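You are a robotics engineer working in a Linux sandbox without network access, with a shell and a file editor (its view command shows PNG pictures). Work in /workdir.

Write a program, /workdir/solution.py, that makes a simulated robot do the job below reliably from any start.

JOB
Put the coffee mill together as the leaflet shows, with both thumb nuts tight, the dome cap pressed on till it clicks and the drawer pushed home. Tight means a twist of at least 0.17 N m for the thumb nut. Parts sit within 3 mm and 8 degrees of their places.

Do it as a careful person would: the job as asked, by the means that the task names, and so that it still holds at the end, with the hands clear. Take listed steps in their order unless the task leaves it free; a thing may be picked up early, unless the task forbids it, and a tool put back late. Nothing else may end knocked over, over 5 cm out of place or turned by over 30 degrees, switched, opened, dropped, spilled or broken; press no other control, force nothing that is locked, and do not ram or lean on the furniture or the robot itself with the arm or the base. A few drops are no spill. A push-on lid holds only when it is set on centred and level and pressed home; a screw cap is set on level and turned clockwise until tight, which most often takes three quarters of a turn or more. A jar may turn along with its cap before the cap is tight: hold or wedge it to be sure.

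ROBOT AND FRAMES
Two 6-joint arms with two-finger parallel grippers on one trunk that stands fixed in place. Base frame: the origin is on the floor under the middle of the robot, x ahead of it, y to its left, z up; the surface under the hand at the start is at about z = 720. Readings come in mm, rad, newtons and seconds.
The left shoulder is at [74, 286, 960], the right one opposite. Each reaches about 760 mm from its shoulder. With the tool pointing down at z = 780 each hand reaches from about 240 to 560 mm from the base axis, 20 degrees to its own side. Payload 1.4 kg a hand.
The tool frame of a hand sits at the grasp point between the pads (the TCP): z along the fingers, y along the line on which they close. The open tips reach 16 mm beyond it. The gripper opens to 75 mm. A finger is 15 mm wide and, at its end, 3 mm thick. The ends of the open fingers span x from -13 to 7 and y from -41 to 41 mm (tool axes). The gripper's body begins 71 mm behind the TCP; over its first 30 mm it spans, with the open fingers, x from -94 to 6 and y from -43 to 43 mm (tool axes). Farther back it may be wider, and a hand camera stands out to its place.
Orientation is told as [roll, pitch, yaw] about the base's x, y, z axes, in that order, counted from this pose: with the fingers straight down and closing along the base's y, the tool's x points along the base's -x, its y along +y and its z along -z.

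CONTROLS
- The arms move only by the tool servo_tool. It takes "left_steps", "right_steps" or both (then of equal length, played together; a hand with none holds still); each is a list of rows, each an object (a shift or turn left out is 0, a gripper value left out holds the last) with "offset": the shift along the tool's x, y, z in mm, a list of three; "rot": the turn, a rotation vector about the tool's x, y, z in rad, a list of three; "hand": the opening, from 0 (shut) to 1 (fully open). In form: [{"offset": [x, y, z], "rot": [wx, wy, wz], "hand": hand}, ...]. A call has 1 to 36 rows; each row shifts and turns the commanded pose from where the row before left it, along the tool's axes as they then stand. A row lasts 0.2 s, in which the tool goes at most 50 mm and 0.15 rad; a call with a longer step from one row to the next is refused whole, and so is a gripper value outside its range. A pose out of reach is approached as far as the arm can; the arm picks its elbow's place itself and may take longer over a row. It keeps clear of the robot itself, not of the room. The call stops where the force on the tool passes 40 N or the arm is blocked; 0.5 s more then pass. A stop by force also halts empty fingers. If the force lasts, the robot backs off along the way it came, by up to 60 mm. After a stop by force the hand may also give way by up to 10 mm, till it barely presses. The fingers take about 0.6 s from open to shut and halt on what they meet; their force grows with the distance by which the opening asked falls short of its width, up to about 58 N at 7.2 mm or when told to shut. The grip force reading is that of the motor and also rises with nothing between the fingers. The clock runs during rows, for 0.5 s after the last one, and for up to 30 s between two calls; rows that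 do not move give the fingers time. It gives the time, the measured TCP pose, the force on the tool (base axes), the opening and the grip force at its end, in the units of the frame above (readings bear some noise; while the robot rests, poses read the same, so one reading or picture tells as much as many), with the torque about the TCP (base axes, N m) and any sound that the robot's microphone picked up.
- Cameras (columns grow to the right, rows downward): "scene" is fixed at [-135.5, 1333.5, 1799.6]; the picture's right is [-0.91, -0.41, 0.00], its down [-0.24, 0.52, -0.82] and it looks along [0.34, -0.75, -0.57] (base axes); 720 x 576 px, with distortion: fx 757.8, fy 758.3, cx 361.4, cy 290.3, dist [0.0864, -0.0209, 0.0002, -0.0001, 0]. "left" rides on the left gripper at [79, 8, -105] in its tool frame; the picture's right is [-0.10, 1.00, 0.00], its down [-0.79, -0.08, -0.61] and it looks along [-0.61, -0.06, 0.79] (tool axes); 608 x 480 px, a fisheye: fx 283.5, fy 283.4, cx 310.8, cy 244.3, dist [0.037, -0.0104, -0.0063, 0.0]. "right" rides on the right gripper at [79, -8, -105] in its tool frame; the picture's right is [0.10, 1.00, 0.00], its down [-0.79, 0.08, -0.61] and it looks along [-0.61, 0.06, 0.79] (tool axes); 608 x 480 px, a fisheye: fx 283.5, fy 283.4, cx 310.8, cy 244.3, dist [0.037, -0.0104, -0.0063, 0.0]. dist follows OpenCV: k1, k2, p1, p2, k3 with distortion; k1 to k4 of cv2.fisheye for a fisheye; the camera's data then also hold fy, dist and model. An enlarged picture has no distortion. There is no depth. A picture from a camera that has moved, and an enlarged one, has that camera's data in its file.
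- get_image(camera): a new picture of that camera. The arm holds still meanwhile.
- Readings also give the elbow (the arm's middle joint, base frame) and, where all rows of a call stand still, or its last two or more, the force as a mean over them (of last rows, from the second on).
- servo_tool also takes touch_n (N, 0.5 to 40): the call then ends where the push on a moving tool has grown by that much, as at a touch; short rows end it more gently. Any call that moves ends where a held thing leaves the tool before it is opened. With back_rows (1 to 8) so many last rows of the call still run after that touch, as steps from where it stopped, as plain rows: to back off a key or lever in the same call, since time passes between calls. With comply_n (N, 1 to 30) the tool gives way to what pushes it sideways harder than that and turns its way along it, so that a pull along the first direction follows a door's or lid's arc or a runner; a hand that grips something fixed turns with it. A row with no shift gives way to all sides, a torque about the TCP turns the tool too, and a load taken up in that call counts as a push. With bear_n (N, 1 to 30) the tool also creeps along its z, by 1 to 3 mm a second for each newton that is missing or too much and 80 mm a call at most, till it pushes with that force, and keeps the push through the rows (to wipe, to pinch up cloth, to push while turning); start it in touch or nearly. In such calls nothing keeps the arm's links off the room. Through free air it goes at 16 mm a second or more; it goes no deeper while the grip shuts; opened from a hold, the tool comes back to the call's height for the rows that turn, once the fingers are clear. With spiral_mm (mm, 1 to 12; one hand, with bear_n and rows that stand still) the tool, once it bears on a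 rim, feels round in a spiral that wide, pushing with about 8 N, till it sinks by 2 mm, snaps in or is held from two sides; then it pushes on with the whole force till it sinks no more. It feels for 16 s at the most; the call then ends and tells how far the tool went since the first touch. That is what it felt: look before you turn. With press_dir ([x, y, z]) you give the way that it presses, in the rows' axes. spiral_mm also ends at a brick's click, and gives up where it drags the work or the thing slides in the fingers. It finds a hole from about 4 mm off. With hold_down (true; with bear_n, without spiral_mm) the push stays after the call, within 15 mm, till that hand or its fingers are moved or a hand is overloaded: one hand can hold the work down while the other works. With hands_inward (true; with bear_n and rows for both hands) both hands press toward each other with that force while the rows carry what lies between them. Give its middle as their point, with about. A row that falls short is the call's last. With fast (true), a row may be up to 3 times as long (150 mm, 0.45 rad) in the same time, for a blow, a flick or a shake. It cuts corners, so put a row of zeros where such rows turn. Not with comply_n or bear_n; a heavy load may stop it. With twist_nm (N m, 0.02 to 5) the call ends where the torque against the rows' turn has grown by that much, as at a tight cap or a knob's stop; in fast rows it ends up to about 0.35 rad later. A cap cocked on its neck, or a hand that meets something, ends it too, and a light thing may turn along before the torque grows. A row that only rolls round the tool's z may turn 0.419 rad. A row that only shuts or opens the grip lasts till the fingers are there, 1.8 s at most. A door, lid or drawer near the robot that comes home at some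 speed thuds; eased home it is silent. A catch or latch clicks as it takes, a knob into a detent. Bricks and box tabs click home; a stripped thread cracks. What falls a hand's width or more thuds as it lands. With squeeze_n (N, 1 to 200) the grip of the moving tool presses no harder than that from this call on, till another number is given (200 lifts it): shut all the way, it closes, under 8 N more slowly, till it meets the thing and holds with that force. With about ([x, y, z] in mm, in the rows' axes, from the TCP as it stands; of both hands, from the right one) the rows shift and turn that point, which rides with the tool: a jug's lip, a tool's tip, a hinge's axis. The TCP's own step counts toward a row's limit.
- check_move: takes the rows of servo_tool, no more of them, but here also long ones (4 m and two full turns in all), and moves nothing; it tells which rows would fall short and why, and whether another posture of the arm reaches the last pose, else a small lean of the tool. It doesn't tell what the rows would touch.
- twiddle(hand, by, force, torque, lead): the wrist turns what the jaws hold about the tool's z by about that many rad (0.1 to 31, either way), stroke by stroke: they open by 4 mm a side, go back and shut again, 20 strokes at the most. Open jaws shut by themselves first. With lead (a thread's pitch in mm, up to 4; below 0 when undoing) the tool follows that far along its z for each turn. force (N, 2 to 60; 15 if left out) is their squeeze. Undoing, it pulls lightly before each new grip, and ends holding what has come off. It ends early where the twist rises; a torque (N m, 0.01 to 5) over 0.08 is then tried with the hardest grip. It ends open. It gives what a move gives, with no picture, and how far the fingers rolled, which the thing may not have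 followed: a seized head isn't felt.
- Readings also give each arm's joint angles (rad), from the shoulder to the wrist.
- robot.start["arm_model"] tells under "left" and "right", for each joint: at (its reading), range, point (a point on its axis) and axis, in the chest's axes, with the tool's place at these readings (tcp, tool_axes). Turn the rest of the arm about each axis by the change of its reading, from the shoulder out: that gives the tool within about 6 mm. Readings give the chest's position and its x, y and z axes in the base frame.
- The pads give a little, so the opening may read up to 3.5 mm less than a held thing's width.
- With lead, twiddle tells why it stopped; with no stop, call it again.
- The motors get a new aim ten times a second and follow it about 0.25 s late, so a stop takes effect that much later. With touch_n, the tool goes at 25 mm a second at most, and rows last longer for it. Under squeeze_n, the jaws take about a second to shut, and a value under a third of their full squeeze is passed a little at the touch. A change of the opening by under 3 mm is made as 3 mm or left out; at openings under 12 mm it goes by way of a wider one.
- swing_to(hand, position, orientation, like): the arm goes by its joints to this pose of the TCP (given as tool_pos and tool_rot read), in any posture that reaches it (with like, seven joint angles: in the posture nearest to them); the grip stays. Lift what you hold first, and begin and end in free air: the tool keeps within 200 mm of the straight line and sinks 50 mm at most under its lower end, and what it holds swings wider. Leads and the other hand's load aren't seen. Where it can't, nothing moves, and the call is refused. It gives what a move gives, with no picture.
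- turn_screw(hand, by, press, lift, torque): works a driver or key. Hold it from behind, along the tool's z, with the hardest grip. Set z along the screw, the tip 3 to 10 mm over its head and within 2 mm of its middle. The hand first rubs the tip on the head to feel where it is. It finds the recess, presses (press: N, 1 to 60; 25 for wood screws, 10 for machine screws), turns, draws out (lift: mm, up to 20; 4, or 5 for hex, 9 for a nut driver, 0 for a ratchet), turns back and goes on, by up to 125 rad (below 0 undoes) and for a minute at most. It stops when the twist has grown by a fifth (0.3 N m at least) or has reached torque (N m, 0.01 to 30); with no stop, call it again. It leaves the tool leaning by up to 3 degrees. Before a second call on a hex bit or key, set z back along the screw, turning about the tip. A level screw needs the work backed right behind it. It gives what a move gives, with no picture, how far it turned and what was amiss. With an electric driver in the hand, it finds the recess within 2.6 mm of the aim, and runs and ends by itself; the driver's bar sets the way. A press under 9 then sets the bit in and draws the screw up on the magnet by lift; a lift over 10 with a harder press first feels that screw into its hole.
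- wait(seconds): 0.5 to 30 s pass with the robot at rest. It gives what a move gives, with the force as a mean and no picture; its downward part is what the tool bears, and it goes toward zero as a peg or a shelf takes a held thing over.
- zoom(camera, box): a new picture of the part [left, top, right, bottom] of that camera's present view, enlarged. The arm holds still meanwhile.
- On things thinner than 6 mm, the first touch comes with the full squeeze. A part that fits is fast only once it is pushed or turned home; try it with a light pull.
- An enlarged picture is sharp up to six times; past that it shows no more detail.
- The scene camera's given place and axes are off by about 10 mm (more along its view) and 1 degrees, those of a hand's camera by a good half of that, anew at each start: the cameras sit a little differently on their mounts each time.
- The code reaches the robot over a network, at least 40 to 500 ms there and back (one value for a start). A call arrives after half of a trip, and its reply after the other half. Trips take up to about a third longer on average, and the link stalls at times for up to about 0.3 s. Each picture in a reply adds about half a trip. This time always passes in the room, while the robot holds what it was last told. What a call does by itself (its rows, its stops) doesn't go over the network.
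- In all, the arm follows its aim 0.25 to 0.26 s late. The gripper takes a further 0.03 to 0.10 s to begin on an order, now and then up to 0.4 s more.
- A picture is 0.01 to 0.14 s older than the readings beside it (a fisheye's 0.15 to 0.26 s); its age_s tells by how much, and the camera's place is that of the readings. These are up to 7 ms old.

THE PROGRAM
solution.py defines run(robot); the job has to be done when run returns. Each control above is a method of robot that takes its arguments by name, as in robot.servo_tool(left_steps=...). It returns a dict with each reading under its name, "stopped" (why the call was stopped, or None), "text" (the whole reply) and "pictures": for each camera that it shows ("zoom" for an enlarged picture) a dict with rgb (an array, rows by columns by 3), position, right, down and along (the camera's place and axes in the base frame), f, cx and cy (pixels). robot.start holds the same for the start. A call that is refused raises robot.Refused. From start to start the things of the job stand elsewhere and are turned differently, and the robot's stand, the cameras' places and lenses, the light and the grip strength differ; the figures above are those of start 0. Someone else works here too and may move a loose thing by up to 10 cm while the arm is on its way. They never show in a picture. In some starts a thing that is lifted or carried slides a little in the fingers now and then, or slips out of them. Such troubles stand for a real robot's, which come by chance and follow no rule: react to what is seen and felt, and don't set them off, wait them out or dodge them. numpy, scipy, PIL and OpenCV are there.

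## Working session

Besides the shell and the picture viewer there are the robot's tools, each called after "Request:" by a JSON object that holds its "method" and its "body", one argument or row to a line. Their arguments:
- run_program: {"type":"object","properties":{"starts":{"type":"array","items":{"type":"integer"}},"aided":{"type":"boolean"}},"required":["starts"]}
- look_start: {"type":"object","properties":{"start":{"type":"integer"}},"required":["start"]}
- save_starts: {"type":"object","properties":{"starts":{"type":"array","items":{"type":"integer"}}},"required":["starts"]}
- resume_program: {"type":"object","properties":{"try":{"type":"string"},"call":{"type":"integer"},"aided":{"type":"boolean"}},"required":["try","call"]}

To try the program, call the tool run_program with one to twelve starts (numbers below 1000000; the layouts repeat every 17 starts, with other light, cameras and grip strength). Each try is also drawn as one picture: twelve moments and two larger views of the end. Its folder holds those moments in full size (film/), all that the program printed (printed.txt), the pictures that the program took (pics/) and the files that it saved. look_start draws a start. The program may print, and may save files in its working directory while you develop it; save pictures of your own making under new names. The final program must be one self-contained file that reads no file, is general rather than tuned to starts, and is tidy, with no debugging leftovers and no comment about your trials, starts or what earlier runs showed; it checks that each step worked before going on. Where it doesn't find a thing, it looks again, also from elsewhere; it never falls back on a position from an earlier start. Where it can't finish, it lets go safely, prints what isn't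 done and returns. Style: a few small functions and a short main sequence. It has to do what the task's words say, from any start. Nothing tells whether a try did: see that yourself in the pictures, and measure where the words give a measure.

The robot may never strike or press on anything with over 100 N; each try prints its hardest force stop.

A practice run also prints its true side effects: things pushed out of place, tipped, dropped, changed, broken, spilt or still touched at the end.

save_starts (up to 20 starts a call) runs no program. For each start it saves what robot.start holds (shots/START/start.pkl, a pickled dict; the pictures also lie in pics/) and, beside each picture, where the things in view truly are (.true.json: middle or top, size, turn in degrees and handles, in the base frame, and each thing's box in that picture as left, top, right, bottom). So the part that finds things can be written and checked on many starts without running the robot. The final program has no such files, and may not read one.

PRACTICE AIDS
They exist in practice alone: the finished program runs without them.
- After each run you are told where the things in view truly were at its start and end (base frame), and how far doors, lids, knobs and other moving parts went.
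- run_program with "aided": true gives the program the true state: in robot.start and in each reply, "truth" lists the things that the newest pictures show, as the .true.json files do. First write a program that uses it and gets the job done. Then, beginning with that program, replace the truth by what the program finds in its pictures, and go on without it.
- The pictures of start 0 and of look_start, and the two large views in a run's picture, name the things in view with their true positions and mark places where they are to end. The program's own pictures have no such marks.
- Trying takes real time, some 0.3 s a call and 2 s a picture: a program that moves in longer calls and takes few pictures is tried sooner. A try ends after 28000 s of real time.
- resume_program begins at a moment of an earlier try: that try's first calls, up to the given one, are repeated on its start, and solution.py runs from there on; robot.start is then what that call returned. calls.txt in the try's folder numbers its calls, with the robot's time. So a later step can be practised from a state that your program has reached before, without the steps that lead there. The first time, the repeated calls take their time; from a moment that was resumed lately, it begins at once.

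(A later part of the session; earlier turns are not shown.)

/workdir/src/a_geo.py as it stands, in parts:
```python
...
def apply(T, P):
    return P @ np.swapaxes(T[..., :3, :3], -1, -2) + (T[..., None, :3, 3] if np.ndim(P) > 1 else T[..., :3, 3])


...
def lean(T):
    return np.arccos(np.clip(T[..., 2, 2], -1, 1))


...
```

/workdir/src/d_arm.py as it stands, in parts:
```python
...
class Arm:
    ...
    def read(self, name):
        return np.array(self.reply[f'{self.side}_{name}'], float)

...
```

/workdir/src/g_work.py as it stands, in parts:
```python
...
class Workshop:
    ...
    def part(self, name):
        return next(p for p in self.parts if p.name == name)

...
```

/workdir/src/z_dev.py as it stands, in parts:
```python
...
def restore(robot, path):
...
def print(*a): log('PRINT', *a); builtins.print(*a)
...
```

```bash
cd /workdir && cat src/h_find.py src/i_hand.py
```

```text
# ---------------------------------------------------------------- finding the parts

SHARP, FOUND, SMALL = .24, .68, 20
AREA = (-350, 112, -520, 540)
LOOKOUTS = np.array([(-190, -230), (-20, -170), (-70, 230), (-170, 10), (-30, -320), (-80, 400)])
BOARD_SHAPE = Shape([box(*BOARD_EDGES, TABLE, BOARD)], 2)
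HAND_SKIN = surface([*fingers(0), box(-101, 11, -60, 60, -110, -66)], 2.5)


def silhouette(view, points, grow):
    mask, u = np.zeros(view.size[::-1], np.uint8), view.project(points)
    mask[tuple(u[view.holds(u, 0)].astype(int).T[::-1])] = 1
    return cv2.dilate(mask, disc(grow)) > 0


def from_above(view, mask):
    """A mask of the picture, laid on the cells of the bench."""
    places = cell_places()
    u = view.project(np.dstack([places, ground(places) + 5])).astype(np.float32)
    return cv2.remap(mask.astype(np.uint8), u, None, cv2.INTER_NEAREST)


def sharp_edges(shop, arm, view):
    """The pixels on sharp edges other than those of hand, board and case. Blue and green heaps become obstacles."""
    hand = silhouette(view, apply(arm.pose(), HAND_SKIN), 12)
    board, _ = refine([(view, BOARD_SHAPE, shop.covers(arm))], np.eye(4), NEAR / 2 + [2, 2, 0, 0, 0, 0])
    bench = silhouette(view, apply(board, BOARD_SHAPE.points), 3) | silhouette(view, apply(shop.mill.pose(), CASE_POINTS), 6)
    rim = length(np.moveaxis(np.indices(hand.shape), 0, -1) - view.centre[::-1]) > view.focus
    heap = cv2.morphologyEx((view.tones[..., 1:].max(2) - view.tones[..., 0] > .6).astype(np.uint8), cv2.MORPH_OPEN, disc(4))
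    mound = np.minimum(60, CELL * cv2.distanceTransform(from_above(view, heap & ~hand), cv2.DIST_L2, 3))
    shop.heights = np.maximum(shop.heights, ground(cell_places()) + mound)
    slope = length(np.dstack([cv2.Sobel(view.tones, cv2.CV_32F, k, 1 - k) / 4 for k in (0, 1)]))
    return (slope > SHARP) & ~(hand | bench | rim | (cv2.dilate(heap, disc(9)) > 0))


def blobs(view, mask):
    """The centre and the radius of each patch of the mask that lies on the bench."""
    places = cell_places()
    count, labels = cv2.connectedComponents(cv2.morphologyEx(from_above(view, mask) * within(places, AREA), cv2.MORPH_CLOSE, disc(5)))
    patches = [places[labels == k].astype(np.float32) for k in range(1, count)]
    return [np.hstack(cv2.minEnclosingCircle(patch)) for patch in patches if len(patch) > 8]


def resting_poses(part, rest, spot, eye):
    """The poses of the part, lying flat or leaning on the board's edge, in which its middle is seen in line with spot."""
    sides = np.abs(spot[[0, 0, 1, 1]] - BOARD_EDGES)
    axis, steepest = [-Y, Y, X, -X][sides.argmin()], min(.55, 13 / part.radius) * (sides.min() < part.radius + 10)
    turns = part.turns if abs(rest[2, 2]) > .9 else 1
    poses = []
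    for slope in np.linspace(0, steepest, 1 + int(steepest / .2 + .5)):
        for yaw in np.arange(0, 2 * np.pi / turns, min(.53, 21 / part.radius, .27 if turns == 12 else 1)):
            T = pose(spot) @ spin(axis, slope) @ spin(Z, yaw) @ rest @ pose(-part.middle)
            height = apply(grounded(part, T), part.middle)[2] - spot[2]
            poses.append(grounded(part, pose((eye - spot) * height / (eye - spot)[2]) @ T))
    return poses


def match(view, part, guesses, sigma, covers):
    """How much of the view the part explains round the guesses, by its edges and its colour, and its pose."""
    T, score = fit(view, part.shape, guesses, sigma, covers, 4, 1200 * len(guesses) + 3000)
    i, P, _, _ = view.contour(part.shape, T, covers)
    if part.radius < SMALL and len(i):
        u = view.project(.75 * P + .25 * apply(T, part.middle)).astype(int)
        warmth = np.median(view.tones[u[:, 1], u[:, 0]] @ [1, 0, -1]) - 1.1
        score -= .08 + .25 * np.clip(.2 + (warmth if part.name == 'collar' else -warmth), 0, 1)
    score -= .02 * (1 - T[2, 2]) ** 2
    log(f'|{part.name} {lean(T) * 57.3:.0f} {score:.2f}', end='')  # DEV
    return (score > FOUND) * (score - .5) * np.sqrt(part.shape.weights[i].sum() * part.shape.step), T


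def recognise(shop, arm, view, spot, radius, parts):
    """For each kind among the parts, and each way it may lie, how well it explains a patch: (evidence, part, pose)."""
    results = []
    for part in {p.name: p for p in parts}.values():
        spread = 3 + .25 * radius + .4 * max(0, part.radius - radius)
        covers = [cover for cover in shop.covers(arm, part) if length(cover[1][:3, 3] - spot) > 12 or radius > 0]
        for rest in part.rests:
            evidence, T = match(view, part, resting_poses(part, rest, spot, view.place[:3, 3]), (spread, spread, 2.5, .1, .1, .13), covers)
            results.append((evidence, part, T))
    return sorted(results, key=lambda result: -result[0])


def overlook(shop, centre, swivel, height, tilt):
    """Brings the nearer hand to where its camera overlooks the bench round centre."""
    arm = min(shop.arms, key=lambda a: length(centre - a.errors[6:8]))
    centre = np.maximum(centre, [arm.errors[6] + 275, -np.inf])
    yaw = np.arctan2(*(centre - arm.errors[6:8])[::-1]) + swivel
    shop.travel(arm, drawn_in(arm, tool([*centre, height], yaw, tilt) @ pose(50 * X)), 0)
    return arm


def scan(shop, centre, swivel):
    """Looks down on the bench round centre and identifies the things that are new there, the largest first."""
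    arm = overlook(shop, centre, swivel, 130, .1)
    view, tried = arm.look(), []
    sharp = sharp_edges(shop, arm, view)
    note_scan(shop, arm, view, sharp)  # DEV
    for _ in range(15):
        for part in shop.known():
            sharp &= ~silhouette(view, apply(part.pose, part.points), 6)
        new = [blob for blob in blobs(view, sharp) if length(blob[:2] - centre) < 240 and all(length(blob - old) > 6 for old in tried)]
        if not new:
            return
        *place, radius = max(new, key=lambda blob: blob[2])
        tried.append([*place, radius])
        spot = np.r_[place, ground(np.array(place)) + 5]
        parts = sorted((p for p in shop.parts if p.carrier is None and p.radius < 2 * radius + 40), key=lambda p: -p.evidence)
        close = arm.look(spot, radius + 40)
        better = [result for result in recognise(shop, arm, close, spot, radius, parts) if result[0] > result[1].evidence]
        note_found(shop, arm, close, spot, radius, better[0] if better else (0, None, None))  # DEV
        if better:
            evidence, part, T = better[0]
            part.evidence, part.pose = evidence, T


def search_mill(shop, part, swivel):
    """Looks where the case stands, and for the part in its seat or on top of the mill."""
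    arm = overlook(shop, shop.mill.pose()[:2, 3], swivel, 150, .3)
    arm.grip(OPEN)
    shop.see_mill(arm, wide=True)
    if part.local is None:
        view, covers, top = arm.look(shop.mill.pose()[:3, 3], 110), shop.covers(arm), shop.terrain().heights
        spots = apply(shop.mill.pose(), np.array([(x, y, 0) for x in range(-50, 51, 25) for y in range(-50, 51, 25)]))
        lying = [pose(spot) @ spin(Z, RNG.uniform(0, 7)) @ rest @ pose(-part.middle) for spot in spots for rest in [*part.rests, *part.rests[1:]]]
        lying = [lifted(T, np.percentile(top[cells(apply(T, part.points))] - apply(T, part.points)[:, 2], 80)) for T in lying]
        evidence, T = max(match(view, part, part.seated(shop), ABOUT, covers), match(view, part, lying, (12, 12, 5, .2, .2, .4), covers), key=lambda r: r[0])
        if evidence > 0 and all(length(p.centre() - apply(T, part.middle)) > 12 for p in shop.known() if p.name == part.name):
            part.evidence, part.pose = evidence, T


def find(shop, part):
    """Looks for the part where it was last seen and then all over the bench, from new places each time round."""
    for spread in (0, 1, 1, 1):
        near = [] if part.last_seen is None else [part.last_seen[:2]]
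        if near and length(near[0] - shop.mill.pose()[:2, 3]) < 130 or spread:
            search_mill(shop, part, spread * RNG.uniform(-.6, .6))
        for centre in [*near, *sorted(LOOKOUTS, key=lambda c: length(c - near[0]) if near else 0)]:
            if part.local is not None:
                return
            scan(shop, centre + spread * RNG.uniform(-50, 50, 2), spread * RNG.uniform(-.7, .7))
    if part.local is None:
        raise Lost(f'the {part.name} is nowhere to be seen')


def see_to_pick(shop, arm, part):
    """Looks closely at a part before it is taken. It may lie otherwise than it seemed from afar, and a small one may be another."""
    view, spot = arm.look(part.centre(), part.radius + 15), part.centre()
    small, on_bench = part.radius < SMALL, spot[2] < BOARD + part.radius + 8
    if on_bench and (small or not shop.see(arm, part, [ABOUT], view)):
        rivals = [p for p in shop.parts if p.carrier is None and p.radius < SMALL] if small else [part]
        evidence, other, T = recognise(shop, arm, view, spot, 0, sorted(rivals, key=lambda p: p is part or -p.evidence))[0]
        log()  # DEV
        if evidence > 0 and (other is not part or not small or abs(lean(T) - lean(part.pose)) > .6):
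            part.forget()
            other.evidence, other.pose = np.inf, T
            raise Trouble(f'what was taken for the {part.name} is the {other.name}, lying otherwise')
    if not shop.see(arm, part, [ABOUT], view):
        raise Moved(part)


# ---------------------------------------------------------------- choosing grasps and places

Plan = namedtuple('Plan', 'cost arm grasp seat place')
NO_PLAN = Plan(np.inf, None, None, None, None)
LANE = (-205, -60, -58, 58)


def cheapest(plans):
    return min(plans, key=lambda plan: plan.cost, default=NO_PLAN)


def in_lane(shop, P):
    """Which points lie where the drawer has to pass."""
    return within(apply(inv(shop.mill.pose()), P), LANE)


def in_the_way(shop, part):
    """The other loose parts that lie in the drawer's lane, and small ones that the growing mill would shut in."""
    def blocks(other):
        P = apply(other.pose, other.points)
        by_the_case = np.abs(apply(inv(shop.mill.pose()), other.centre())[:2]).max() < 100 and P[:, 2].min() < BOARD + 8
        return other.radius < SMALL and by_the_case or isinstance(part, Drawer) and (in_lane(shop, P) & (P[:, 2] > BOARD + 2)).any()

    return [p for p in shop.known(part) if p.carrier is None and blocks(p)]


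def neighbours(shop, part):
    """The loose parts that lie close by this one, the nearest first."""
    gaps = {p: length(p.centre() - part.centre()) - p.radius - part.radius for p in shop.known(part) if p.carrier is None}
    return sorted((p for p in gaps if gaps[p] < 40), key=gaps.get)


def free_spots(shop, terrain, part, count):
    """Level, bare spots with room round them, spread over the part of the bench that the hands reach."""
    places = cell_places()
    bare = (terrain.heights < ground(places) + 1) & ~in_lane(shop, np.dstack([places, terrain.heights]))
    level = cv2.morphologyEx(ground(places), cv2.MORPH_GRADIENT, disc(1)) == 0
    room, flat = (cv2.distanceTransform(m.astype(np.uint8), cv2.DIST_L2, 3) * CELL for m in (bare, level))
    reach = np.min([np.abs(length(places - arm.errors[6:8]) - 400) for arm in shop.arms], 0)
    merit = np.minimum(room - part.radius, 60) - .2 * reach - .3 * np.maximum(0, np.abs(places[..., 1]) - 250)
    merit -= .5 * np.maximum(0, -200 - places[..., 0])
    merit[(room < part.radius + 10) | (flat < part.radius + 5)] = -np.inf
    spots = []
    while len(spots) < count and np.isfinite(merit.max()):
        spots.append(places[np.unravel_index(merit.argmax(), CELLS)])
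        merit[length(places - spots[-1]) < 90] = -np.inf
    return spots


class Planner:
    """Finds the easiest way to get a part into the mill, directly or by way of a place on the bench."""

    def __init__(self, shop, part):
        self.shop, self.part, self.terrain = shop, part, shop.terrain(part)
        self.seating = {arm: self.seating_costs(arm) for arm in shop.arms}

    def seating_costs(self, arm):
        """For each grasp and each seat, the cost of putting the part in."""
        part = self.part
        costs = np.full((len(part.grasps), part.turns), np.inf)
        i = np.flatnonzero(np.isfinite(part.shut_out(np.eye(4))))
        starts, ends = (places @ part.grasps[i, None] for places in part.way_in(self.shop))
        costs[i] = effort(arm, self.terrain, ends, part.widths[i, None] + LOOSE, starts)
        steepness = unit(apply(part.grasps, arm.camera()[:3, 3]) - part.grasps[:, :3, 3])[:, 2]
        costs += 25 * np.maximum(0, steepness - .8)[:, None]
        return costs + isinstance(part, Drawer) * 4 * (np.pi - lean(part.grasps[:, None])) ** 2

    def picking_costs(self, arm, place, costs):
        """The costs of the grasps, with that of picking the part up from the place added."""
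        i = np.flatnonzero(np.isfinite(costs))
        T, costs = place @ self.part.grasps[i], costs + self.part.flaws
        costs[i] += effort(arm, self.terrain, T, self.part.widths[i] + self.part.slack, lifted(T, 25))
        return costs

    def direct(self, place):
        plans, shut_out = [], self.part.shut_out(place)
        for arm, seating in self.seating.items():
            costs = self.picking_costs(arm, place, seating.min(1) + shut_out)
            k = costs.argmin()
            plans.append(Plan(costs[k], arm, k, self.part.seats[seating[k].argmin()], None))
        return cheapest(plans)

    def placing(self, arm, place, grasps, widths, costs):
        """The best of the grasps for setting the part down at the place, where it may sway the last bit by itself."""
        alike = place @ spin(Z, circle(self.part.turns))[:, None] @ grasps
        sways = np.array([0, -.15, .15, -.3, .3])
        T = alike[lean(alike).round(3).argmax(0), np.arange(len(grasps)), None] @ spin(Y, sways)
        total = costs[:, None] + 25 * sways ** 2 + effort(arm, self.terrain, T, widths[:, None] + LOOSE, lifted(T, 25))
        k, j = np.unravel_index(total.argmin(), total.shape)
        return Plan(total[k, j], arm, k, None, grounded(self.part, T[k, j] @ inv(grasps[k])))

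    def places(self, rest):
        return [grounded(self.part, pose([*spot, 0]) @ spin(Z, yaw + RNG.uniform(0, .5)) @ rest @ pose(-self.part.middle))
                for spot in free_spots(self.shop, self.terrain, self.part, 6) for yaw in circle(10)]

    def detour(self, rest):
        """A place on the bench, in that rest, from which the part is easier to get in, and the grasp that takes it there."""
        part, plans, places = self.part, [], self.places(rest)
        later = [min(self.direct(place).cost, 40 + 10 * place[0, 2]) + 5 * lean(rest) for place in places]
        fits = (lean(rest @ spin(Z, circle(part.turns))[:, None] @ part.grasps) > 1.85).any(0)
        shut_out = np.where(fits, part.shut_out(part.pose), np.inf)
        for arm in self.shop.arms:
            costs = self.picking_costs(arm, part.pose, shut_out)
            i = np.argsort(costs)[:min(150, np.isfinite(costs).sum())]
            for place, cost in zip(places, later):
                if len(i) and cost < cheapest(plans).cost:
                    plan = self.placing(arm, place, part.grasps[i], part.widths[i], costs[i] + cost)
                    plans.append(plan._replace(grasp=i[plan.grasp]))
        return cheapest(plans)

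    def lay_down(self, arm):
        """The best place for the part as it lies in the hand, upright if that can be."""
        grasp, width = inv(self.part.local)[None], np.array([self.part.width])
        return cheapest(self.placing(arm, lifted(place, 8), grasp, width, 10 * lean(place[None]))
                        for rest in self.part.rests for place in self.places(rest))

    def best(self, aside):
        """The direct way if it is easy and the part is not just to be put aside, else the easiest of all."""
        plan = NO_PLAN if aside else self.direct(self.part.pose)
        for rest in self.part.rests[lean(self.part.rests) < 2.1]:
            if plan.cost > 10 + 10 * lean(rest):
                plan = cheapest([plan, self.detour(rest)])
        return plan if np.isfinite(plan.cost) else cheapest(map(self.detour, self.part.brinks))


def plan_for(shop, part, aside=False):
    """Plans the part's next move, with the fingers opened less where there is little room."""
    flat = grounded(part, upright_or_resting(part, part.pose))
    shift, level = diff(flat, part.pose), np.ptp(ground(apply(flat, 1.2 * part.points))) == 0
    if part.radius < SMALL and level and length(shift[:3]) < 9 and length(shift[3:]) < .29:
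        part.pose = flat
    planner, options = Planner(shop, part), []
    for slack, handicap in (SLACK, 0), (SLACK / 2, 15):
        for T in part.readings():
            if not options or min(option[0] for option in options) > 10 + handicap:
                part.slack, part.pose = slack, T
                plan = planner.best(aside)
                options.append((plan.cost + handicap, plan, slack, T))
    _, plan, part.slack, part.pose = min(options, key=lambda option: option[0])
    return plan


# ---------------------------------------------------------------- picking up and setting down

def reach_for(shop, arm, part, grasp, gap):
    """Brings the open hand round the part, steering it by what its camera sees."""
    planned = part.pose
    shop.travel(arm, lifted(planned @ grasp, 32), gap)
    see_to_pick(shop, arm, part)
    if length(diff(part.pose, planned)[:3]) > 14 or length(diff(part.pose, planned)[3:]) > .3:
        raise Trouble(f'the {part.name} lies otherwise than it seemed')
    arm.settle(lifted(part.pose @ grasp, 20), 2, height=6)
    for _ in range(3):
        arm.settle(part.pose @ grasp, 1.2)
        if not shop.see(arm, part):
            raise Moved(part)
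        log('   off', diff(arm.pose(), part.pose @ grasp) * DEG)  # DEV
        off = length(diff(arm.pose(), part.pose @ grasp)[:3])
        if off < 2.2:
            break
    if off > 5:
        raise Trouble(f'the hand does not get round the {part.name}')


def pick(shop, part, plan):
    """Takes the part and lifts it."""
    arm, width = plan.arm, part.widths[plan.grasp]
    reach_for(shop, arm, part, part.grasps[plan.grasp], width + 1.3 * part.slack)
    part.hand_to(arm)
    part.width = width
    arm.grip(0, FIRM)
    log('   gap', arm.gap())  # DEV
    arm.force = part.weight * Z
    above = lifted(arm.pose(), 30)
    arm.go(above, step=5)
    arm.settle(above, 6)
    shop.see_held(arm)


def release(shop, arm, rise=28):
    """Lets the held part go where it is and rises clear of it."""
    part = shop.held(arm)
    arm.relax()
    part.hand_to(None)
    arm.grip(part.width + LOOSE)
    arm.settle(lifted(arm.pose(), rise), 5)
    return part


def set_down(shop, arm, place):
    """Lowers the held part over the place till it rests, and lets it go."""
    part = shop.held(arm)
    shop.travel(arm, lifted(place @ inv(part.local), 18))
    T, heights = lifted(place @ inv(part.local), 18), [np.inf, np.inf]
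    while len(heights) < 20 and heights[-2] - arm.pose()[2, 3] > 3:
        heights.append(arm.pose()[2, 3])
        T = lifted(T, -6)
        arm.go(T, step=3)
    log('   set down', np.array(heights[2:]), diff(part.pose, place) * DEG)  # DEV
    release(shop, arm)
    part.pose = grounded(part, upright_or_resting(part, part.pose))
    if not shop.see(arm, part):
        raise Moved(part)


def upright_or_resting(part, T):
    """The pose into which the part sways when it is let go at T."""
    ups = part.rests[:, 2, :3] if part.turns == 1 else (part.rests[:, None] @ spin(Z, circle(part.turns)))[..., 2, :3].reshape(-1, 3)
    up = T[:3, :3] @ ups[(ups @ T[2, :3]).argmax()]
    centre = apply(T, part.middle)
    return pose(centre, turn(np.cross(up, Z))) @ pose(-centre) @ T
```

```bash
cd /workdir && cat src/j_steps.py src/z_dev.py tools/lib.py tools/ed.py
```

```text
# ---------------------------------------------------------------- putting parts in from above

def tool_for(shop, arm, height):
    """The tool pose that has the held part at that height over its seat."""
    part = shop.held(arm)
    return part.goal(shop, height) @ inv(part.local)


def line_up(shop, arm, target, within=.9):
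    """Looks and corrects until the tool is at target(), a pose that depends on what is seen. Gives whether it is near."""
    for k in range(4):
        shop.see_mill(arm)
        error = diff(arm.pose(), target())
        log('   line up', error * DEG)  # DEV
        if length(error[:2]) < within and abs(error[2]) < 3 and length(error[3:]) < .025 or k == 3:
            return length(error[:2]) < 3 and error[2] > -8
        arm.settle(target(), .7 * within, height=2.5)


def feel_round(shop, arm, width):
    """Presses lightly and rubs the part to and fro over the way in, along the arm, while it sweeps across, till it sinks."""
    part = shop.held(arm)
    height, centre, rows = part.miss(shop)[2], part.pose[:3, 3], np.arange(1, 73)
    T, along = tool_for(shop, arm, height), unit((centre - arm.errors[6:9]) * [1, 1, 0])
    rub, sweep = np.sin(rows * np.pi / 3) * (3 + .3 * width), np.interp(rows, [0, 18, 54, 72], [0, width, -width, 0])
    poses = pose(np.outer(rub, along) + np.outer(sweep, np.cross(Z, along))) @ turned(T, part.twist * np.sin(rows * np.pi / 6), centre)
    arm.force = (part.weight - (1 + width / 2 if part.radius < SMALL else 2)) * Z
    arm.go(T)
    for some in np.split(poses, 4):
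        arm.go(*some)
        if part.miss(shop)[2] < height - 4:
            break
    arm.go(*(pose(shift * along) @ T for shift in (2, 0, -1.5, 0, 1, 0)))
    arm.trim(LEVEL)


def descend(shop, arm, goal):
    """Lowers the held part toward the height goal over its seat, in small steps at first. Gives whether it got there."""
    part = shop.held(arm)
    arm.force = part.weight * Z
    aim = start = height = part.miss(shop)[2]
    while height > goal + (1 if goal <= part.entry else 3):
        if height - aim > 7 + part.weight / 2:
            return False
        aim = max(aim - (4 if start - height < 12 else 9), min(aim - 3, goal))
        arm.go(tool_for(shop, arm, aim), step=2.5)
        log('   sink', part.miss(shop) * DEG, arm.read('wrist_force'))  # DEV
        if part.miss(shop)[2] < height - 1.5:
            arm.trim(LEVEL)
        height = part.miss(shop)[2]
    return True


def sink(shop, arm, goal):
    """Works the held part down to the height goal over its seat. Gives whether it got there."""
    part, widths = shop.held(arm), [3, 4.5, 6, 7]
    while not descend(shop, arm, goal):
        if len(widths) < 4 or part.miss(shop)[2] < goal + 4:
            shop.see_mill(arm)
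            shop.see_held(arm)
        log('   stuck', part.miss(shop) * DEG)  # DEV
        if part.miss(shop)[2] < goal + (2 if len(widths) == 4 else part.leeway):
            break
        if not widths:
            return False
        feel_round(shop, arm, widths.pop(0))
        log('   felt', part.miss(shop) * DEG, arm.read('wrist_force'), 'bias', arm.bias[:3])  # DEV
    return True


def enter(shop, arm):
    """Lowers the held part from halt to halt into its seat. Gives whether it is seen to be there."""
    part = shop.held(arm)
    for height, goal in zip(part.halts, [*part.halts[1:], part.entry]):
        lined_up = height > 80 or line_up(shop, arm, lambda: tool_for(shop, arm, height))
        if not (lined_up and sink(shop, arm, goal)):
            return False
    shop.see_mill(arm)
    shop.see_held(arm)
    log('   entered', part.miss(shop) * DEG)  # DEV
    return length(part.miss(shop)[:2]) < 4.5


def lower_in(shop, arm):
    """Brings the held part over its seat, lines it up and lowers it in."""
    part = shop.held(arm)
    shop.travel(arm, tool_for(shop, arm, part.halts[0] + 8))
    for _ in range(3):
        shop.see_mill(arm)
        shop.see_held(arm)
        if arm.room(tool_for(shop, arm, part.halts[0])).min() < -.2:
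            raise Trouble(f'the {part.name} cannot be brought to its seat as it is held')
        arm.settle(tool_for(shop, arm, part.halts[0]), 1, height=2.5)
        if enter(shop, arm):
            return
        arm.force, arm.bias = part.weight * Z, np.zeros(6)
        arm.go(lifted(arm.pose(), 12), tool_for(shop, arm, part.halts[0] + 12), step=5)
        arm.resync()
    raise Trouble(f'the {part.name} does not go in')


def press_on(shop, arm, clicks):
    """Presses the held cap straight down in short pushes, each harder than the last, till it clicks."""
    cap = shop.held(arm)
    checkpoint(shop, 'cap_on')  # DEV
    arm.force = -4 * Z
    arm.go(tool_for(shop, arm, 2))
    T = tool_for(shop, arm, 0)
    for force in 14, 20, 26, 32, 38:
        ramp = np.linspace(force, 4, int(np.ceil((force - 4) / 5.5)), endpoint=False)
        forces = np.outer(np.r_[ramp[::-1], ramp, 4], -Z)
        if arm.clicks > clicks or length(cap.miss(shop)[:3]) > 10:
            return
        arm.play([T] * len(forces), forces=forces)
        log('   press', force, cap.miss(shop) * DEG, arm.read('wrist_force'), arm.gap())  # DEV


def aim_crank(shop, crank):
    """Turns the crank by its knob till it points the way that the leaflet shows."""
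    def wrong_by():
        return np.clip(heading(inv(shop.mill.pose() @ crank.seat) @ crank.pose), -.7, .7)

    for _ in range(7):
        log('   crank off', wrong_by() * 57.3, 'lean', lean(crank.pose) * 57.3)  # DEV
        if abs(wrong_by()) < .05:
            return
        i = np.flatnonzero((crank.grasps[:, 0, 3] > 50) & np.isfinite(crank.shut_out(crank.pose)))
        T, terrain = crank.pose @ crank.grasps[i], shop.terrain(crank)
        costs = [crank.flaws[i] + effort(arm, terrain, T, 40, turned(T, -wrong_by(), crank.pose[:3, 3])) for arm in shop.arms]
        side, k = np.unravel_index(np.argmin(costs), np.shape(costs))
        arm = shop.arms[side]
        reach_for(shop, arm, crank, crank.grasps[i[k]], 40)
        shop.see_mill(arm)
        arm.grip(18)
        arc = turned(arm.pose(), np.linspace(0, -wrong_by(), 6)[1:], crank.pose[:3, 3])
        crank.pose = turned(crank.pose, -wrong_by(), crank.pose[:3, 3])
        arm.go(*arc, step=5)
        arm.settle(arc[-1], 1, 2, height=5)
        arm.grip(40)
        arm.settle(lifted(arm.pose(), 25), 5)
        shop.see_mill(arm)
        if not shop.see(arm, crank):
            raise Moved(crank)
    raise Trouble('the crank does not stay turned')


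# ---------------------------------------------------------------- the drawer

def slide_in(shop, arm):
    """Enters the drawer corner first, straightens it and slides it in as far as the fingers allow."""
    part = shop.held(arm)

    def target(x, y, z, yaw):
        swing = pose(92 * X) @ spin(Z, yaw) @ spin(Y, np.interp(x, [-80, -65], [.04, .01])) @ pose(-92 * X)
        return shop.mill.pose() @ pose([x, y, z]) @ part.seat @ swing @ inv(part.local)

    shop.travel(arm, target(-116, 0, 25, 0))
    shop.see_mill(arm)
    shop.see_held(arm)
    arm.settle(target(-120, 3, 7, .11), 1.5)
    arm.go(target(-104, 3, 7, .11))
    line_up(shop, arm, lambda: target(-104, 3, 5, .11), 1.2)
    arm.bias[2] = 0
    for x, y, yaw in (-104, 3, .11), (-96, 3, .11), (-90, 3, .11), (-90, -3, .11), (-82, -2, .055), (-74, -1, 0), (-66, 0, 0), (-58, 0, 0), (-50, 0, 0):
        T = target(x, y, -5, yaw)
        for k in range(3):
            arm.go(T, step=4)
            if length(diff(T, arm.pose())[:2]) < 1.5:
                break
            arm.trim(LEVEL)
        log('   slide', x, k, part.miss(shop) * DEG, arm.read('wrist_force'))  # DEV
        if length(diff(T, arm.pose())[:2]) > 6:
            break
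    shop.see_mill(arm)
    if not part.is_in(shop):
        arm.relax()
        arm.go(pose([-25, 0, 0]) @ arm.pose(), target(-120, 0, 10, 0), step=5)
        raise Trouble('the drawer does not go in')


def push_home(shop, drawer):
    """Pushes on the drawer's knob with the side of a shut finger, in short steps."""
    def pusher(arm, out):
        knob = np.array([out - 26.3, 0, 22.8])
        return (shop.mill.pose() @ drawer.seat @ pose(knob) @ spin(Y, -.25) @ tool((0, 0, 0), -arm.sign * np.pi / 2, .3)
                @ pose([5, -5.1 * arm.sign, -2]))

    drawer.note_out(shop, drawer.miss(shop)[0])
    if drawer.miss(shop)[0] > -1.2:
        return
    start, terrain = drawer.miss(shop)[0] - 22, shop.terrain(drawer)
    arm = min(shop.arms, key=lambda a: effort(a, terrain, pusher(a, start)[None], 0, pusher(a, 0)[None])[0])
    shop.travel(arm, pusher(arm, start), 0)
    out, stalls = np.inf, 0
    while stalls < 5:
        shop.see_mill(arm)
        if not shop.see(arm, drawer):
            raise Moved(drawer)
        sagging = drawer.miss(shop)[0] < min(out + 1, -25)
        stalls, out = stalls + (drawer.miss(shop)[0] < out + 1), drawer.miss(shop)[0]
        log('   drawer out', drawer.miss(shop) * DEG, arm.read('wrist_force'))  # DEV
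        drawer.note_out(shop, out)
        if out > -1.2:
            break
        if sagging:
            arm.bias = np.zeros(6)
            arm.settle(lifted(pusher(arm, out - 6), -7), 2)
            arm.go(lifted(pusher(arm, out + 6), -7), step=4)
        arm.settle(lifted(pusher(arm, min(out + 20, 3.5)), 2 * sagging), 2, 4)
        finger = (inv(shop.mill.pose()) @ (arm.pose() - pusher(arm, 0)))[0, 3]
        drawer.note_out(shop, np.clip(finger, out, 0))
    arm.bias = np.zeros(6)
    arm.go(pusher(arm, out - 22))
    if out < -2.5:
        raise Trouble('the drawer sticks')


# ---------------------------------------------------------------- the nuts

NUT_OPEN, NUT_LIGHT, NUT_FIRM, PITCH = 38, 20.5, 16, 1.15


def best_stroke(shop, nut):
    """The arm, the grasp and the first and last heading of a long, easy stroke on the nut."""
    terrain, headings, strokes = shop.terrain(nut), np.radians(np.arange(180, -181, -5)), []
    for arm in shop.arms:
        for tilt in np.radians(np.arange(0, 61, 6)):
            grasp = tool((0, 0, 9), 0., tilt) @ pose(-np.array(pad_spots(tilt, 10)[2]))
            T = shop.mill.pose() @ pose(nut.seat[:3, 3] + 2 * Z) @ spin(Z, headings) @ grasp
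            costs = effort(arm, terrain, T, NUT_OPEN, T) + np.where((arm.room(T) > [.15, .15, .12, .15, .15, .15]).all(1), 0, 30)
            for steps in range(3, 19):
                worst = np.lib.stride_tricks.sliding_window_view(costs, steps + 1).max(1)
                k = worst.argmin()
                strokes.append((worst[k] + 130 / steps, arm, grasp, headings[k], headings[k + steps]))
    return min(strokes, key=lambda stroke: stroke[0])[1:]


def stroke(arm, poses, firm):
    """Grips the nut, turns it through the poses, lets go and turns back. Gives the twist that it met, and why it stopped early."""
    limit, arm.force = .25 if firm else .15, -1.5 * Z
    stopped = arm.play(poses[[0, *range(len(poses))]], NUT_FIRM if firm else NUT_LIGHT, twist_nm=limit)
    twist = limit + .13 if 'torque' in (stopped or '') else arm.read('wrist_torque')[2]
    log('   firm' if firm else '   light', 'gap', arm.gap(), 'off', diff(arm.pose(), poses[-1]) * DEG, 'M', twist, 'grip', arm.read('finger_force'))  # DEV
    probe(arm, poses)  # DEV
    if stopped:
        arm.relax()
        arm.grip(NUT_OPEN)
    else:
        arm.force = 0 * Z
        arm.play(poses[[-1, *range(len(poses) - 1, -1, -1 - firm), 0]], NUT_OPEN)
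        arm.trim(.5 * EVERY)
    return twist, stopped


def tighten(shop, nut):
    """Screws the nut down with long, light strokes and then short, firm ones, till several of those have met a high twist."""
    arm, grasp, first, last = best_stroke(shop, nut)
    log('stroke', arm.side, 'tilt', 180 - lean(grasp) * 57.3, first * 57.3, last * 57.3)  # DEV

    def at(angles):
        return pose(nut.pose[:3, 3], shop.mill.pose()[:3, :3]) @ spin(Z, angles) @ grasp

    def look():
        shop.see_mill(arm)
        if not (shop.see(arm, nut) and nut.is_in(shop)):
            raise Moved(nut)
        if nut.miss(shop)[2] < 5.5:
            nut.caught = nut.local

    astride, firm, proof, twists = False, False, 0, [.09]
    for _ in range(22):
        if not astride:
            shop.travel(arm, lifted(at(first), 18), NUT_OPEN)
            look()
        arm.settle(at(first), 1.5, 3)
        look()
        for _ in range(6):
            astride = arm.settle(at(first), 2.2, 3, height=2.5)
            if not astride:
                log('   astray', diff(arm.pose(), at(first)) * DEG)  # DEV
                break
            firm = firm or proof > 0 or nut.miss(shop)[2] < 2.4
            angle = min(first - last, RNG.uniform(.25, .5) if proof else RNG.uniform(.5, .75) if firm else 2)
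            twist, stopped = stroke(arm, at(np.linspace(first, first - angle, 2 + int(angle / (.08 if firm else .13)))), firm)
            rise = twist - min(.13, np.median(twists))
            if nut.miss(shop)[2] < 3:
                proof += max(int(rise > .14) + int(rise > .28), bool(stopped and proof))
            twists.append(twist)
            astride = not stopped
            if stopped or proof >= 3:
                break
            nut.pose = lifted(nut.pose, -np.clip(nut.miss(shop)[2], 0, PITCH * angle / 2 / np.pi))
        if proof >= 3:
            break
    arm.settle(lifted(arm.pose(), 25), 5)
    look()
    if proof < 3 or nut.miss(shop)[2] > 3:
        raise Trouble('the nut is not down')


# ================================================================ DEV ONLY
import pickle, time, os, builtins
np.set_printoptions(precision=1, suppress=True, linewidth=170)
DEG = np.array([1, 1, 1, 57.3, 57.3, 57.3])
DEV = dict(calls=0, n=0, truth={}, pics=0)
_logf = open('log.txt', 'w')
def log(*a, **k):
    builtins.print(*[round(float(x), 2) if isinstance(x, (float, np.floating)) else x for x in a], **k, file=_logf, flush=True)
_call = Arm.call
def call(self, name, **k):
    r = _call(self, name, **k); DEV['calls'] += 1; DEV['t'] = r.get('t', DEV.get('t')); DEV['pics'] += name in ('get_image', 'zoom')
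    if DEV['t'] > 3200: raise RuntimeError('dev cutoff')
    for t in r.get('truth', []):
        if 'yaw' in t: DEV['truth'].setdefault(t['name'], []).append(t)
    if name not in ('get_image', 'zoom') and (r['stopped'] or 'heard' in r['text']):
        txt = ' | '.join(l for l in r['text'].split('\n') if l and not l.startswith(('left_', 'right_', 'chest', 't:', 'truth', 'stops so')) and 'joints allow' not in l and 'allow a turn' not in l)
        log(f"   #{DEV['calls']} {self.side} {name} F{self.read('wrist_force')} M{np.round(self.read('wrist_torque'),2).tolist()} gap {self.gap()} :: {txt[:200]}")
    return r
Arm.call = call
def draw(view, items, others=()):
    im = np.ascontiguousarray(view.rgb.copy())
    for shape, T in items:
        for u in view.contour(shape, T, others)[2]:
            cv2.circle(im, tuple(np.round(u * 16).astype(int)), 14, (0, 255, 0), -1, cv2.LINE_AA, 4)
    return im
def slim(view):
    return dict(png=cv2.imencode('.png', view.rgb)[1], place=view.place, f=view.focus, cx=view.centre[0], cy=view.centre[1], dist=view.fisheye, model='fisheye' if view.fisheye is not None else None)
def note(view, shape, T, others, tag, score, before, shop=None):
    DEV['n'] += 1; n = DEV['n']
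    cv2.imwrite(f"d{n:03d}_{tag}.jpg", draw(view, [(shape, T)], others)[..., ::-1])
    if DEV.get('keep', True) and (tag != 'mill' or score < .65):
        pickle.dump(dict(tag=tag, view=slim(view), T=T, before=before, others=[([g.astype(np.float32) for g in s.solids], P) for s, P in others if length(P[:3, 3] - T[:3, 3]) < 170]), open(f"o{n:03d}_{tag}.pkl", 'wb'))
    if shop is None: log(f' d{n} {tag} {score:.2f}', diff(T, before) * DEG)
    else:
        C = inv(shop.mill.pose()) @ T
        log(f' d{n} {tag} {score:.2f} at', C[:3, 3], f'lean {lean(T)*57.3:.0f} yaw {heading(C)*57.3:.0f} moved', diff(T, before) * DEG)
def checkpoint(shop, name):
    car = lambda c: None if c is None else 'mill' if c is shop.mill else shop.arms.index(c)
    d = dict(mill={k: v for k, v in shop.mill.__dict__.items() if k != 'shape'}, shop={k: v for k, v in shop.__dict__.items() if k not in ('arms', 'parts', 'mill')},
             arms=[{k: ({a: b for a, b in v.items() if a != 'pictures'} if k == 'reply' else v) for k, v in a.__dict__.items() if k not in ('robot', 'fisheye')} for a in shop.arms],
             parts=[dict(local=p.local, seat=p.seat, evidence=p.evidence, last_seen=p.last_seen, width=p.width, clicked=getattr(p, 'clicked', 0), done=p.done, slack=p.slack, carrier=car(p.carrier)) for p in shop.parts], lens=[slim(a.fisheye) for a in shop.arms])
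    pickle.dump((d, DEV['calls']), open(f'cp_{name}.pkl', 'wb')); log('CHECKPOINT', name, DEV['calls'], 'pics', DEV['pics'], 't', DEV.get('t'), 'cpu', time.process_time())
def restore(robot, path):
    d, DEV['calls'] = pickle.load(open(path, 'rb'))
    class Fake: start = pickle.load(open('/workdir/shots/0/start.pkl', 'rb'))
    shop = Workshop(Fake); shop.__dict__.update(d['shop']); shop.mill.__dict__.update(d['mill'])
    for a, v, l in zip(shop.arms, d['arms'], d['lens']):
        a.__dict__.update(v); a.robot = robot; a.fisheye = View(dict(l, rgb=cv2.imdecode(l['png'], 1)), l['place'])
        if robot: old = a.raw(); a.reply.update(robot.start); log('restore', a.side, diff(a.raw(), old) * DEG)
    for p, v in zip(shop.parts, d['parts']):
        p.__dict__.update(v); c = v['carrier']; p.carrier = None if c is None else shop.mill if c == 'mill' else shop.arms[c]
    return shop
_run, _make, RESUME = run, prepare, None
def print(*a): log('PRINT', *a); builtins.print(*a)
def prepare(shop):
    if RESUME: shop.__dict__.update(restore(shop.arms[0].robot, RESUME).__dict__)
    else: _make(shop)
def run(robot):
    import traceback; t0 = time.time()
    try: (main if 'main' in globals() else _run)(robot)
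    except Exception: log(traceback.format_exc()[-900:]); print('CRASH', traceback.format_exc().strip().split('\n')[-1])
    pickle.dump(DEV['truth'], open('truth.pkl', 'wb'))
    log('END wall', time.time() - t0, 'calls', DEV['calls'], 'pics', DEV['pics'], 't', DEV.get('t'), 'cpu', time.process_time())
def note_scan(shop, arm, view, m):
    DEV['n'] += 1; n = DEV['n']; im = view.rgb.copy(); im[m] = (255, 0, 255)
    for *c, r in blobs(view, m):
        u = view.project(np.c_[np.array(c) + r * np.c_[np.cos(circle(24)), np.sin(circle(24))], np.full(24, -75)]); cv2.polylines(im, [u.astype(np.int32)], True, (0, 255, 0))
    cv2.imwrite(f'd{n:03d}_scan.jpg', im[..., ::-1]); log(f' d{n} scan', arm.side, arm.pose()[:3, 3], 't', DEV.get('t'), 'cpu', time.process_time())
    pickle.dump(dict(view=slim(view), hand=arm.pose()), open(f's{n:03d}_scan.pkl', 'wb'))
def note_found(shop, arm, view, spot, radius, best):
    DEV['n'] += 1; n = DEV['n']; ev, part, T = best; err = ''
    cv2.imwrite(f'd{n:03d}_spot.jpg', draw(view, [(part.shape, T)] if part else [], shop.covers(arm, part))[..., ::-1])
    pickle.dump(dict(view=slim(view), hand=arm.pose(), spot=spot, radius=radius, known=[(k, p.pose) for k, p in enumerate(shop.parts) if p.local is not None and p is not part], found=part and part.name, T=T), open(f's{n:03d}_spot.pkl', 'wb'))
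    tr = DEV['truth']
    if part and 'coffee mill case' in tr:
        case = np.array([*tr['coffee mill case'][0]['centre'][:2], 805.]); c = apply(T, part.middle)
        t = min(((np.array(t['centre']) - case, t['tilt'], nm) for nm, l in tr.items() for t in l[-8:] if nm.split()[-1] == part.name), key=lambda e: length(e[0] - c), default=None)
        if t: err = f'ERR {length(t[0] - c):.0f} lean {lean(T) * 57.3:.0f} true {t[1]:.0f}'
    log(f'\n d{n} spot', spot[:2], f'r {radius:.0f} ->', part and part.name, err, 'cpu', time.process_time())

def probe(arm, poses):
    off = diff(arm.pose(), poses[-1]); q = joints(pose(-arm.foot) @ arm.raw())
    log('     dq', np.degrees(q - joints(pose(-arm.foot) @ arm.aim)), 'q', np.degrees(q), 'rd', np.degrees(arm.read('joint angles')), 'bias', arm.bias * DEG, 'F', arm.read('wrist_force'))
    if length(off[:3]) > 12 and DEV.setdefault('probes', 0) < 6:
        DEV['probes'] += 1; view = arm.look(); log('     PROBE off', diff(arm.pose(), poses[-1]) * DEG, 'gap', arm.gap(), 'F', arm.read('wrist_force'), 'M', np.round(arm.read('wrist_torque'), 2).tolist())
        DEV['n'] += 1; cv2.imwrite(f"d{DEV['n']:03d}_probe.jpg", draw(view, [(Shape(CASE, 3), np.eye(4))])[..., ::-1])
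import glob,json,pickle,sys,os,time
for f in sorted(glob.glob('/workdir/src/[a-y]_*.py')): exec(open(f).read())
_cwd=os.getcwd();os.chdir('/tmp');exec(open('/workdir/src/z_dev.py').read());os.chdir(_cwd)
log=print=builtins.print
def note(*a,**k): pass
np.set_printoptions(precision=2,suppress=True,linewidth=170)
DEG=np.array([1,1,1,57.3,57.3,57.3])
def load_pic(png):
    d=json.load(open(png[:-4]+'.json'));d['rgb']=cv2.imread(png)[...,::-1].copy();return d
def unslim(d): return View(dict(d,rgb=cv2.imdecode(d['png'],1)),d['place'])
def draw(view, items, others=(),gamma=1):
    im = (255*(view.rgb/255.)**gamma).astype(np.uint8).copy()
    for shape, T in items:
        for u in view.contour(shape, T, others)[2]:
            cv2.circle(im, tuple(np.round(u * 16).astype(int)), 12, (0, 255, 0), -1, cv2.LINE_AA, 4)
    return im
def sheet(ims,out,cols,w,flip=True):
    ims=[cv2.resize(i[::-1,::-1] if flip else i,(w,int(w*i.shape[0]/i.shape[1])),interpolation=cv2.INTER_AREA if w<i.shape[1] else cv2.INTER_CUBIC) for i in ims]
    h=max(i.shape[0] for i in ims);S=np.zeros((h*-(-len(ims)//cols),w*cols,3),np.uint8)
    for k,i in enumerate(ims): S[k//cols*h:k//cols*h+i.shape[0],k%cols*w:k%cols*w+w]=i
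    cv2.imwrite(out,S[...,::-1])
def sub(f,a,b,n=1):
    f=f if '/' in f else '/workdir/src/'+f+'.py'
    s=open(f).read(); assert a in s,(f,a); open(f,'w').write(s.replace(a,b,n))
def between_(f,a,b,new):
    """replace from the start of a up to (not including) b"""
    f=f if '/' in f else '/workdir/src/'+f+'.py'
    s=open(f).read(); i=s.index(a); j=len(s) if b is None else s.index(b,i+1); open(f,'w').write(s[:i]+new+s[j:])
```

```bash
cd /workdir && export OMP_NUM_THREADS=1 && ls runs/034_start50/ | grep -v '^[do][0-9]' | tr '\n' ' ' && grep -v -e creep -e '^|' runs/034_start50/log.txt | tail -n 40 | cut -c1-200 | head -c 5000
```

```text
calls.txt cp_0drawer.pkl cp_1bush.pkl cp_2burr.pkl cp_3spindle.pkl cp_4hopper.pkl cp_5nut.pkl cp_6nut.pkl cp_7collar.pkl cp_burr_held.pkl cp_burr_in.pkl cp_bush_held.pkl cp_bush_in.pkl cp_cal.pkl cp_collar_held.pkl cp_collar_in.pkl cp_crank_held.pkl cp_drawer_held.pkl cp_drawer_in.pkl cp_found.pkl cp_hopper_held.pkl cp_hopper_in.pkl cp_nut_held.pkl cp_nut_in.pkl cp_spindle_held.pkl cp_spindle_in.pkl film film.png log.txt pics printed.txt s001_scan.pkl s002_spot.pkl s003_spot.pkl s004_spot.pkl s005_spot.pkl s006_spot.pkl s007_scan.pkl s008_spot.pkl s009_spot.pkl s010_spot.pkl s011_scan.pkl s012_spot.pkl s013_spot.pkl s014_spot.pkl s015_spot.pkl s016_scan.pkl s017_spot.pkl s018_spot.pkl s183_scan.pkl s184_spot.pkl s186_scan.pkl s187_spot.pkl s188_scan.pkl s189_spot.pkl s190_scan.pkl s191_spot.pkl s192_spot.pkl s193_scan.pkl s194_spot.pkl s195_spot.pkl s196_scan.pkl s197_scan.pkl s198_spot.pkl s199_scan.pkl s200_spot.pkl s202_scan.pkl s203_spot.pkl s204_scan.pkl s205_spot.pkl s206_scan.pkl s207_spot.pkl s208_spot.pkl s209_scan.pkl s210_spot.pkl s211_spot.pkl s212_spot.pkl s213_scan.pkl s214_scan.pkl s215_scan.pkl s216_spot.pkl s218_scan.pkl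 s219_spot.pkl s220_scan.pkl s221_spot.pkl s223_scan.pkl s224_spot.pkl s225_scan.pkl s226_spot.pkl s228_scan.pkl s229_spot.pkl s230_scan.pkl s231_spot.pkl s232_scan.pkl s233_spot.pkl s234_spot.pkl s235_scan.pkl s236_spot.pkl s237_spot.pkl s238_scan.pkl s239_scan.pkl s240_spot.pkl s241_spot.pkl s243_scan.pkl s244_scan.pkl s245_scan.pkl s246_spot.pkl s247_spot.pkl s248_scan.pkl s249_spot.pkl s250_scan.pkl s251_spot.pkl s255_scan.pkl s256_spot.pkl s257_scan.pkl s258_spot.pkl s259_scan.pkl s260_spot.pkl s261_spot.pkl s262_scan.pkl s263_spot.pkl s264_spot.pkl s265_scan.pkl s266_scan.pkl s267_spot.pkl s268_scan.pkl s269_spot.pkl s271_scan.pkl s272_spot.pkl s273_scan.pkl s274_spot.pkl s275_scan.pkl s276_spot.pkl s277_spot.pkl s278_spot.pkl s279_scan.pkl s280_spot.pkl s281_scan.pkl s282_scan.pkl s283_spot.pkl s284_spot.pkl s285_scan.pkl s286_spot.pkl s288_scan.pkl s289_spot.pkl s290_scan.pkl s291_spot.pkl s292_spot.pkl s293_scan.pkl s294_spot.pkl s295_spot.pkl s296_spot.pkl s297_spot.pkl s298_scan.pkl s299_spot.pkl s300_spot.pkl s301_scan.pkl s302_scan.pkl s303_spot.pkl s304_scan.pkl s305_spot.pkl s307_scan.pkl s308_spot.pkl s309_spot.pkl s311_scan.pkl s312_spot.pkl s313_scan.pkl s314_spot.pkl s315_scan.pkl s316_spot.pkl s317_spot.pkl s318_scan.pkl s319_spot.pkl s320_spot.pkl s321_scan.pkl s322_scan.pkl s323_spot.pkl s324_spot.pkl s330_scan.pkl s331_scan.pkl s332_scan.pkl s333_spot.pkl s334_spot.pkl s335_scan.pkl s336_spot.pkl s337_spot.pkl s338_scan.pkl s339_spot.pkl s340_scan.pkl s341_spot.pkl s342_scan.pkl s343_spot.pkl s344_spot.pkl s346_scan.pkl s347_scan.pkl s348_spot.pkl s350_scan.pkl s351_scan.pkl s352_spot.pkl s353_scan.pkl s354_scan.pkl s355_spot.pkl s356_scan.pkl s357_spot.pkl s358_spot.pkl s359_scan.pkl s360_spot.pkl s361_scan.pkl s362_spot.pkl s363_spot.pkl s365_scan.pkl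 s366_scan.pkl s367_spot.pkl s368_scan.pkl s369_scan.pkl s370_scan.pkl s371_spot.pkl s372_scan.pkl s373_spot.pkl s374_scan.pkl s375_spot.pkl s376_spot.pkl s379_scan.pkl s380_scan.pkl s381_spot.pkl s382_spot.pkl s383_scan.pkl s384_scan.pkl s385_spot.pkl s386_spot.pkl solution.py truth.pkl  d352 spot [112. 342.] r 42 -> None  cpu 560.91
 d353 scan left [-211.7   39.1  123.7] t 2850.8 cpu 561.19
 d354 scan left [-126.7  385.   126.1] t 2857.3 cpu 561.46
 d355 spot [107. 316.] r 34 -> None  cpu 563.02
 d356 scan right [-104.7 -198.2  126.2] t 2869.7 cpu 563.37
 d357 spot [-184. -265.] r 16 -> None  cpu 564.72
 d358 spot [  75. -389.] r 5 -> None  cpu 565.5
 d359 scan right [-238.5 -243.7  123.8] t 2878.6 cpu 565.82
 d360 spot [-217. -257.] r 51 -> None  cpu 567.02
 d361 scan right [ -79.9 -319.5  127.9] t 2886.2 cpu 567.32
 d362 spot [ -10. -444.] r 36 -> None  cpu 568.48
 d363 spot [-186.5 -267.7] r 15 -> None  cpu 569.89
 d364 mill 0.79 [ 4.9  0.4  0.4 -0.2 -0.4  0.7]
 d365 scan left [-137.9  190.6  122.8] t 2910.0 cpu 571.82
 d366 scan left [-97.6 253.6 126.6] t 2915.9 cpu 572.09
 d367 spot [110. 354.] r 32 -> None  cpu 573.73
 d368 scan left [-181.5   33.3  122.8] t 2924.7 cpu 574.01
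 d369 scan left [-166.3  393.   123.3] t 2931.1 cpu 574.28
 d370 scan right [-110.8 -178.4  127.6] t 2941.4 cpu 574.6
 d371 spot [-188. -264.] r 20 -> None  cpu 575.93
 d372 scan right [-210.9 -269.3  124.6] t 2949.3 cpu 576.22
 d373 spot [-220. -257.] r 50 -> None  cpu 577.47
 d374 scan right [ -81.8 -321.7  126.9] t 2957.6 cpu 577.74
 d375 spot [ -15. -449.] r 33 -> None  cpu 578.76
 d376 spot [-181. -270.] r 12 -> None  cpu 580.05
 d377 mill 0.76 [ 4.1 -0.9 -0.3 -0.5  0.   0.3]
PRINT Trying again: the crank is not where it was.
 d378 mill 0.77 [ 4.8  0.2  0.4 -0.4 -0.3  0.5]
 d379 scan left [-120.3   70.9  121.2] t 3017.8 cpu 637.78
 d380 scan right [-107.7 -199.1  128.2] t 3028.9 cpu 638.12
 d381 spot [-187.8 -265.5] r 18 -> None  cpu 639.57
 d382 spot [  66. -389.] r 12 -> None  cpu 641.32
 d383 scan left [-210.1   40.3  127.5] t 3044.6 cpu 641.66
 d384 scan left [-120.5  233.4  126.7] t 3050.6 cpu 641.93
 d385 spot [112. 344.] r 40 -> None  cpu 643.63
 d386 spot [-76.  25.] r 7 -> crank  cpu 644.83
NO PLAN crank [-68.9 -35.7 -63. ] 64.95
PRINT Trying again: the crank is not where it was.
PRINT Not done: crank, cap.
END wall 5379.06 calls 1584 pics 411 t 3088.2 cpu 700.71
```

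```bash
cd /workdir && export OMP_NUM_THREADS=1 && cat > /tmp/t1.py <<'E'
exec(open('/workdir/tools/lib.py').read())
shop=restore(None,'runs/034_start50/cp_7collar.pkl')
c=shop.part('crank')
for name,R in [('rest%d'%k,r) for k,r in enumerate(c.rests)]+[('brink%d'%k,r) for k,r in enumerate(c.brinks)]:
    P=apply(R,c.points); a=c.points[:,0]<12; b=c.points[:,0]>58
    print(name,'lean',round(lean(R)*57.3),'hub low',P[a,2].min().round(1),'knob low',P[b,2].min().round(1))
E
python /tmp/t1.py
```

```text
rest0 lean 0 hub low 0.0 knob low 0.1
rest1 lean 80 hub low -8.8 knob low -8.3
rest2 lean 80 hub low -8.8 knob low -8.3
rest3 lean 165 hub low -12.8 knob low -13.4
brink0 lean 127 hub low -15.0 knob low -13.6
brink1 lean 127 hub low -15.0 knob low -13.6
```

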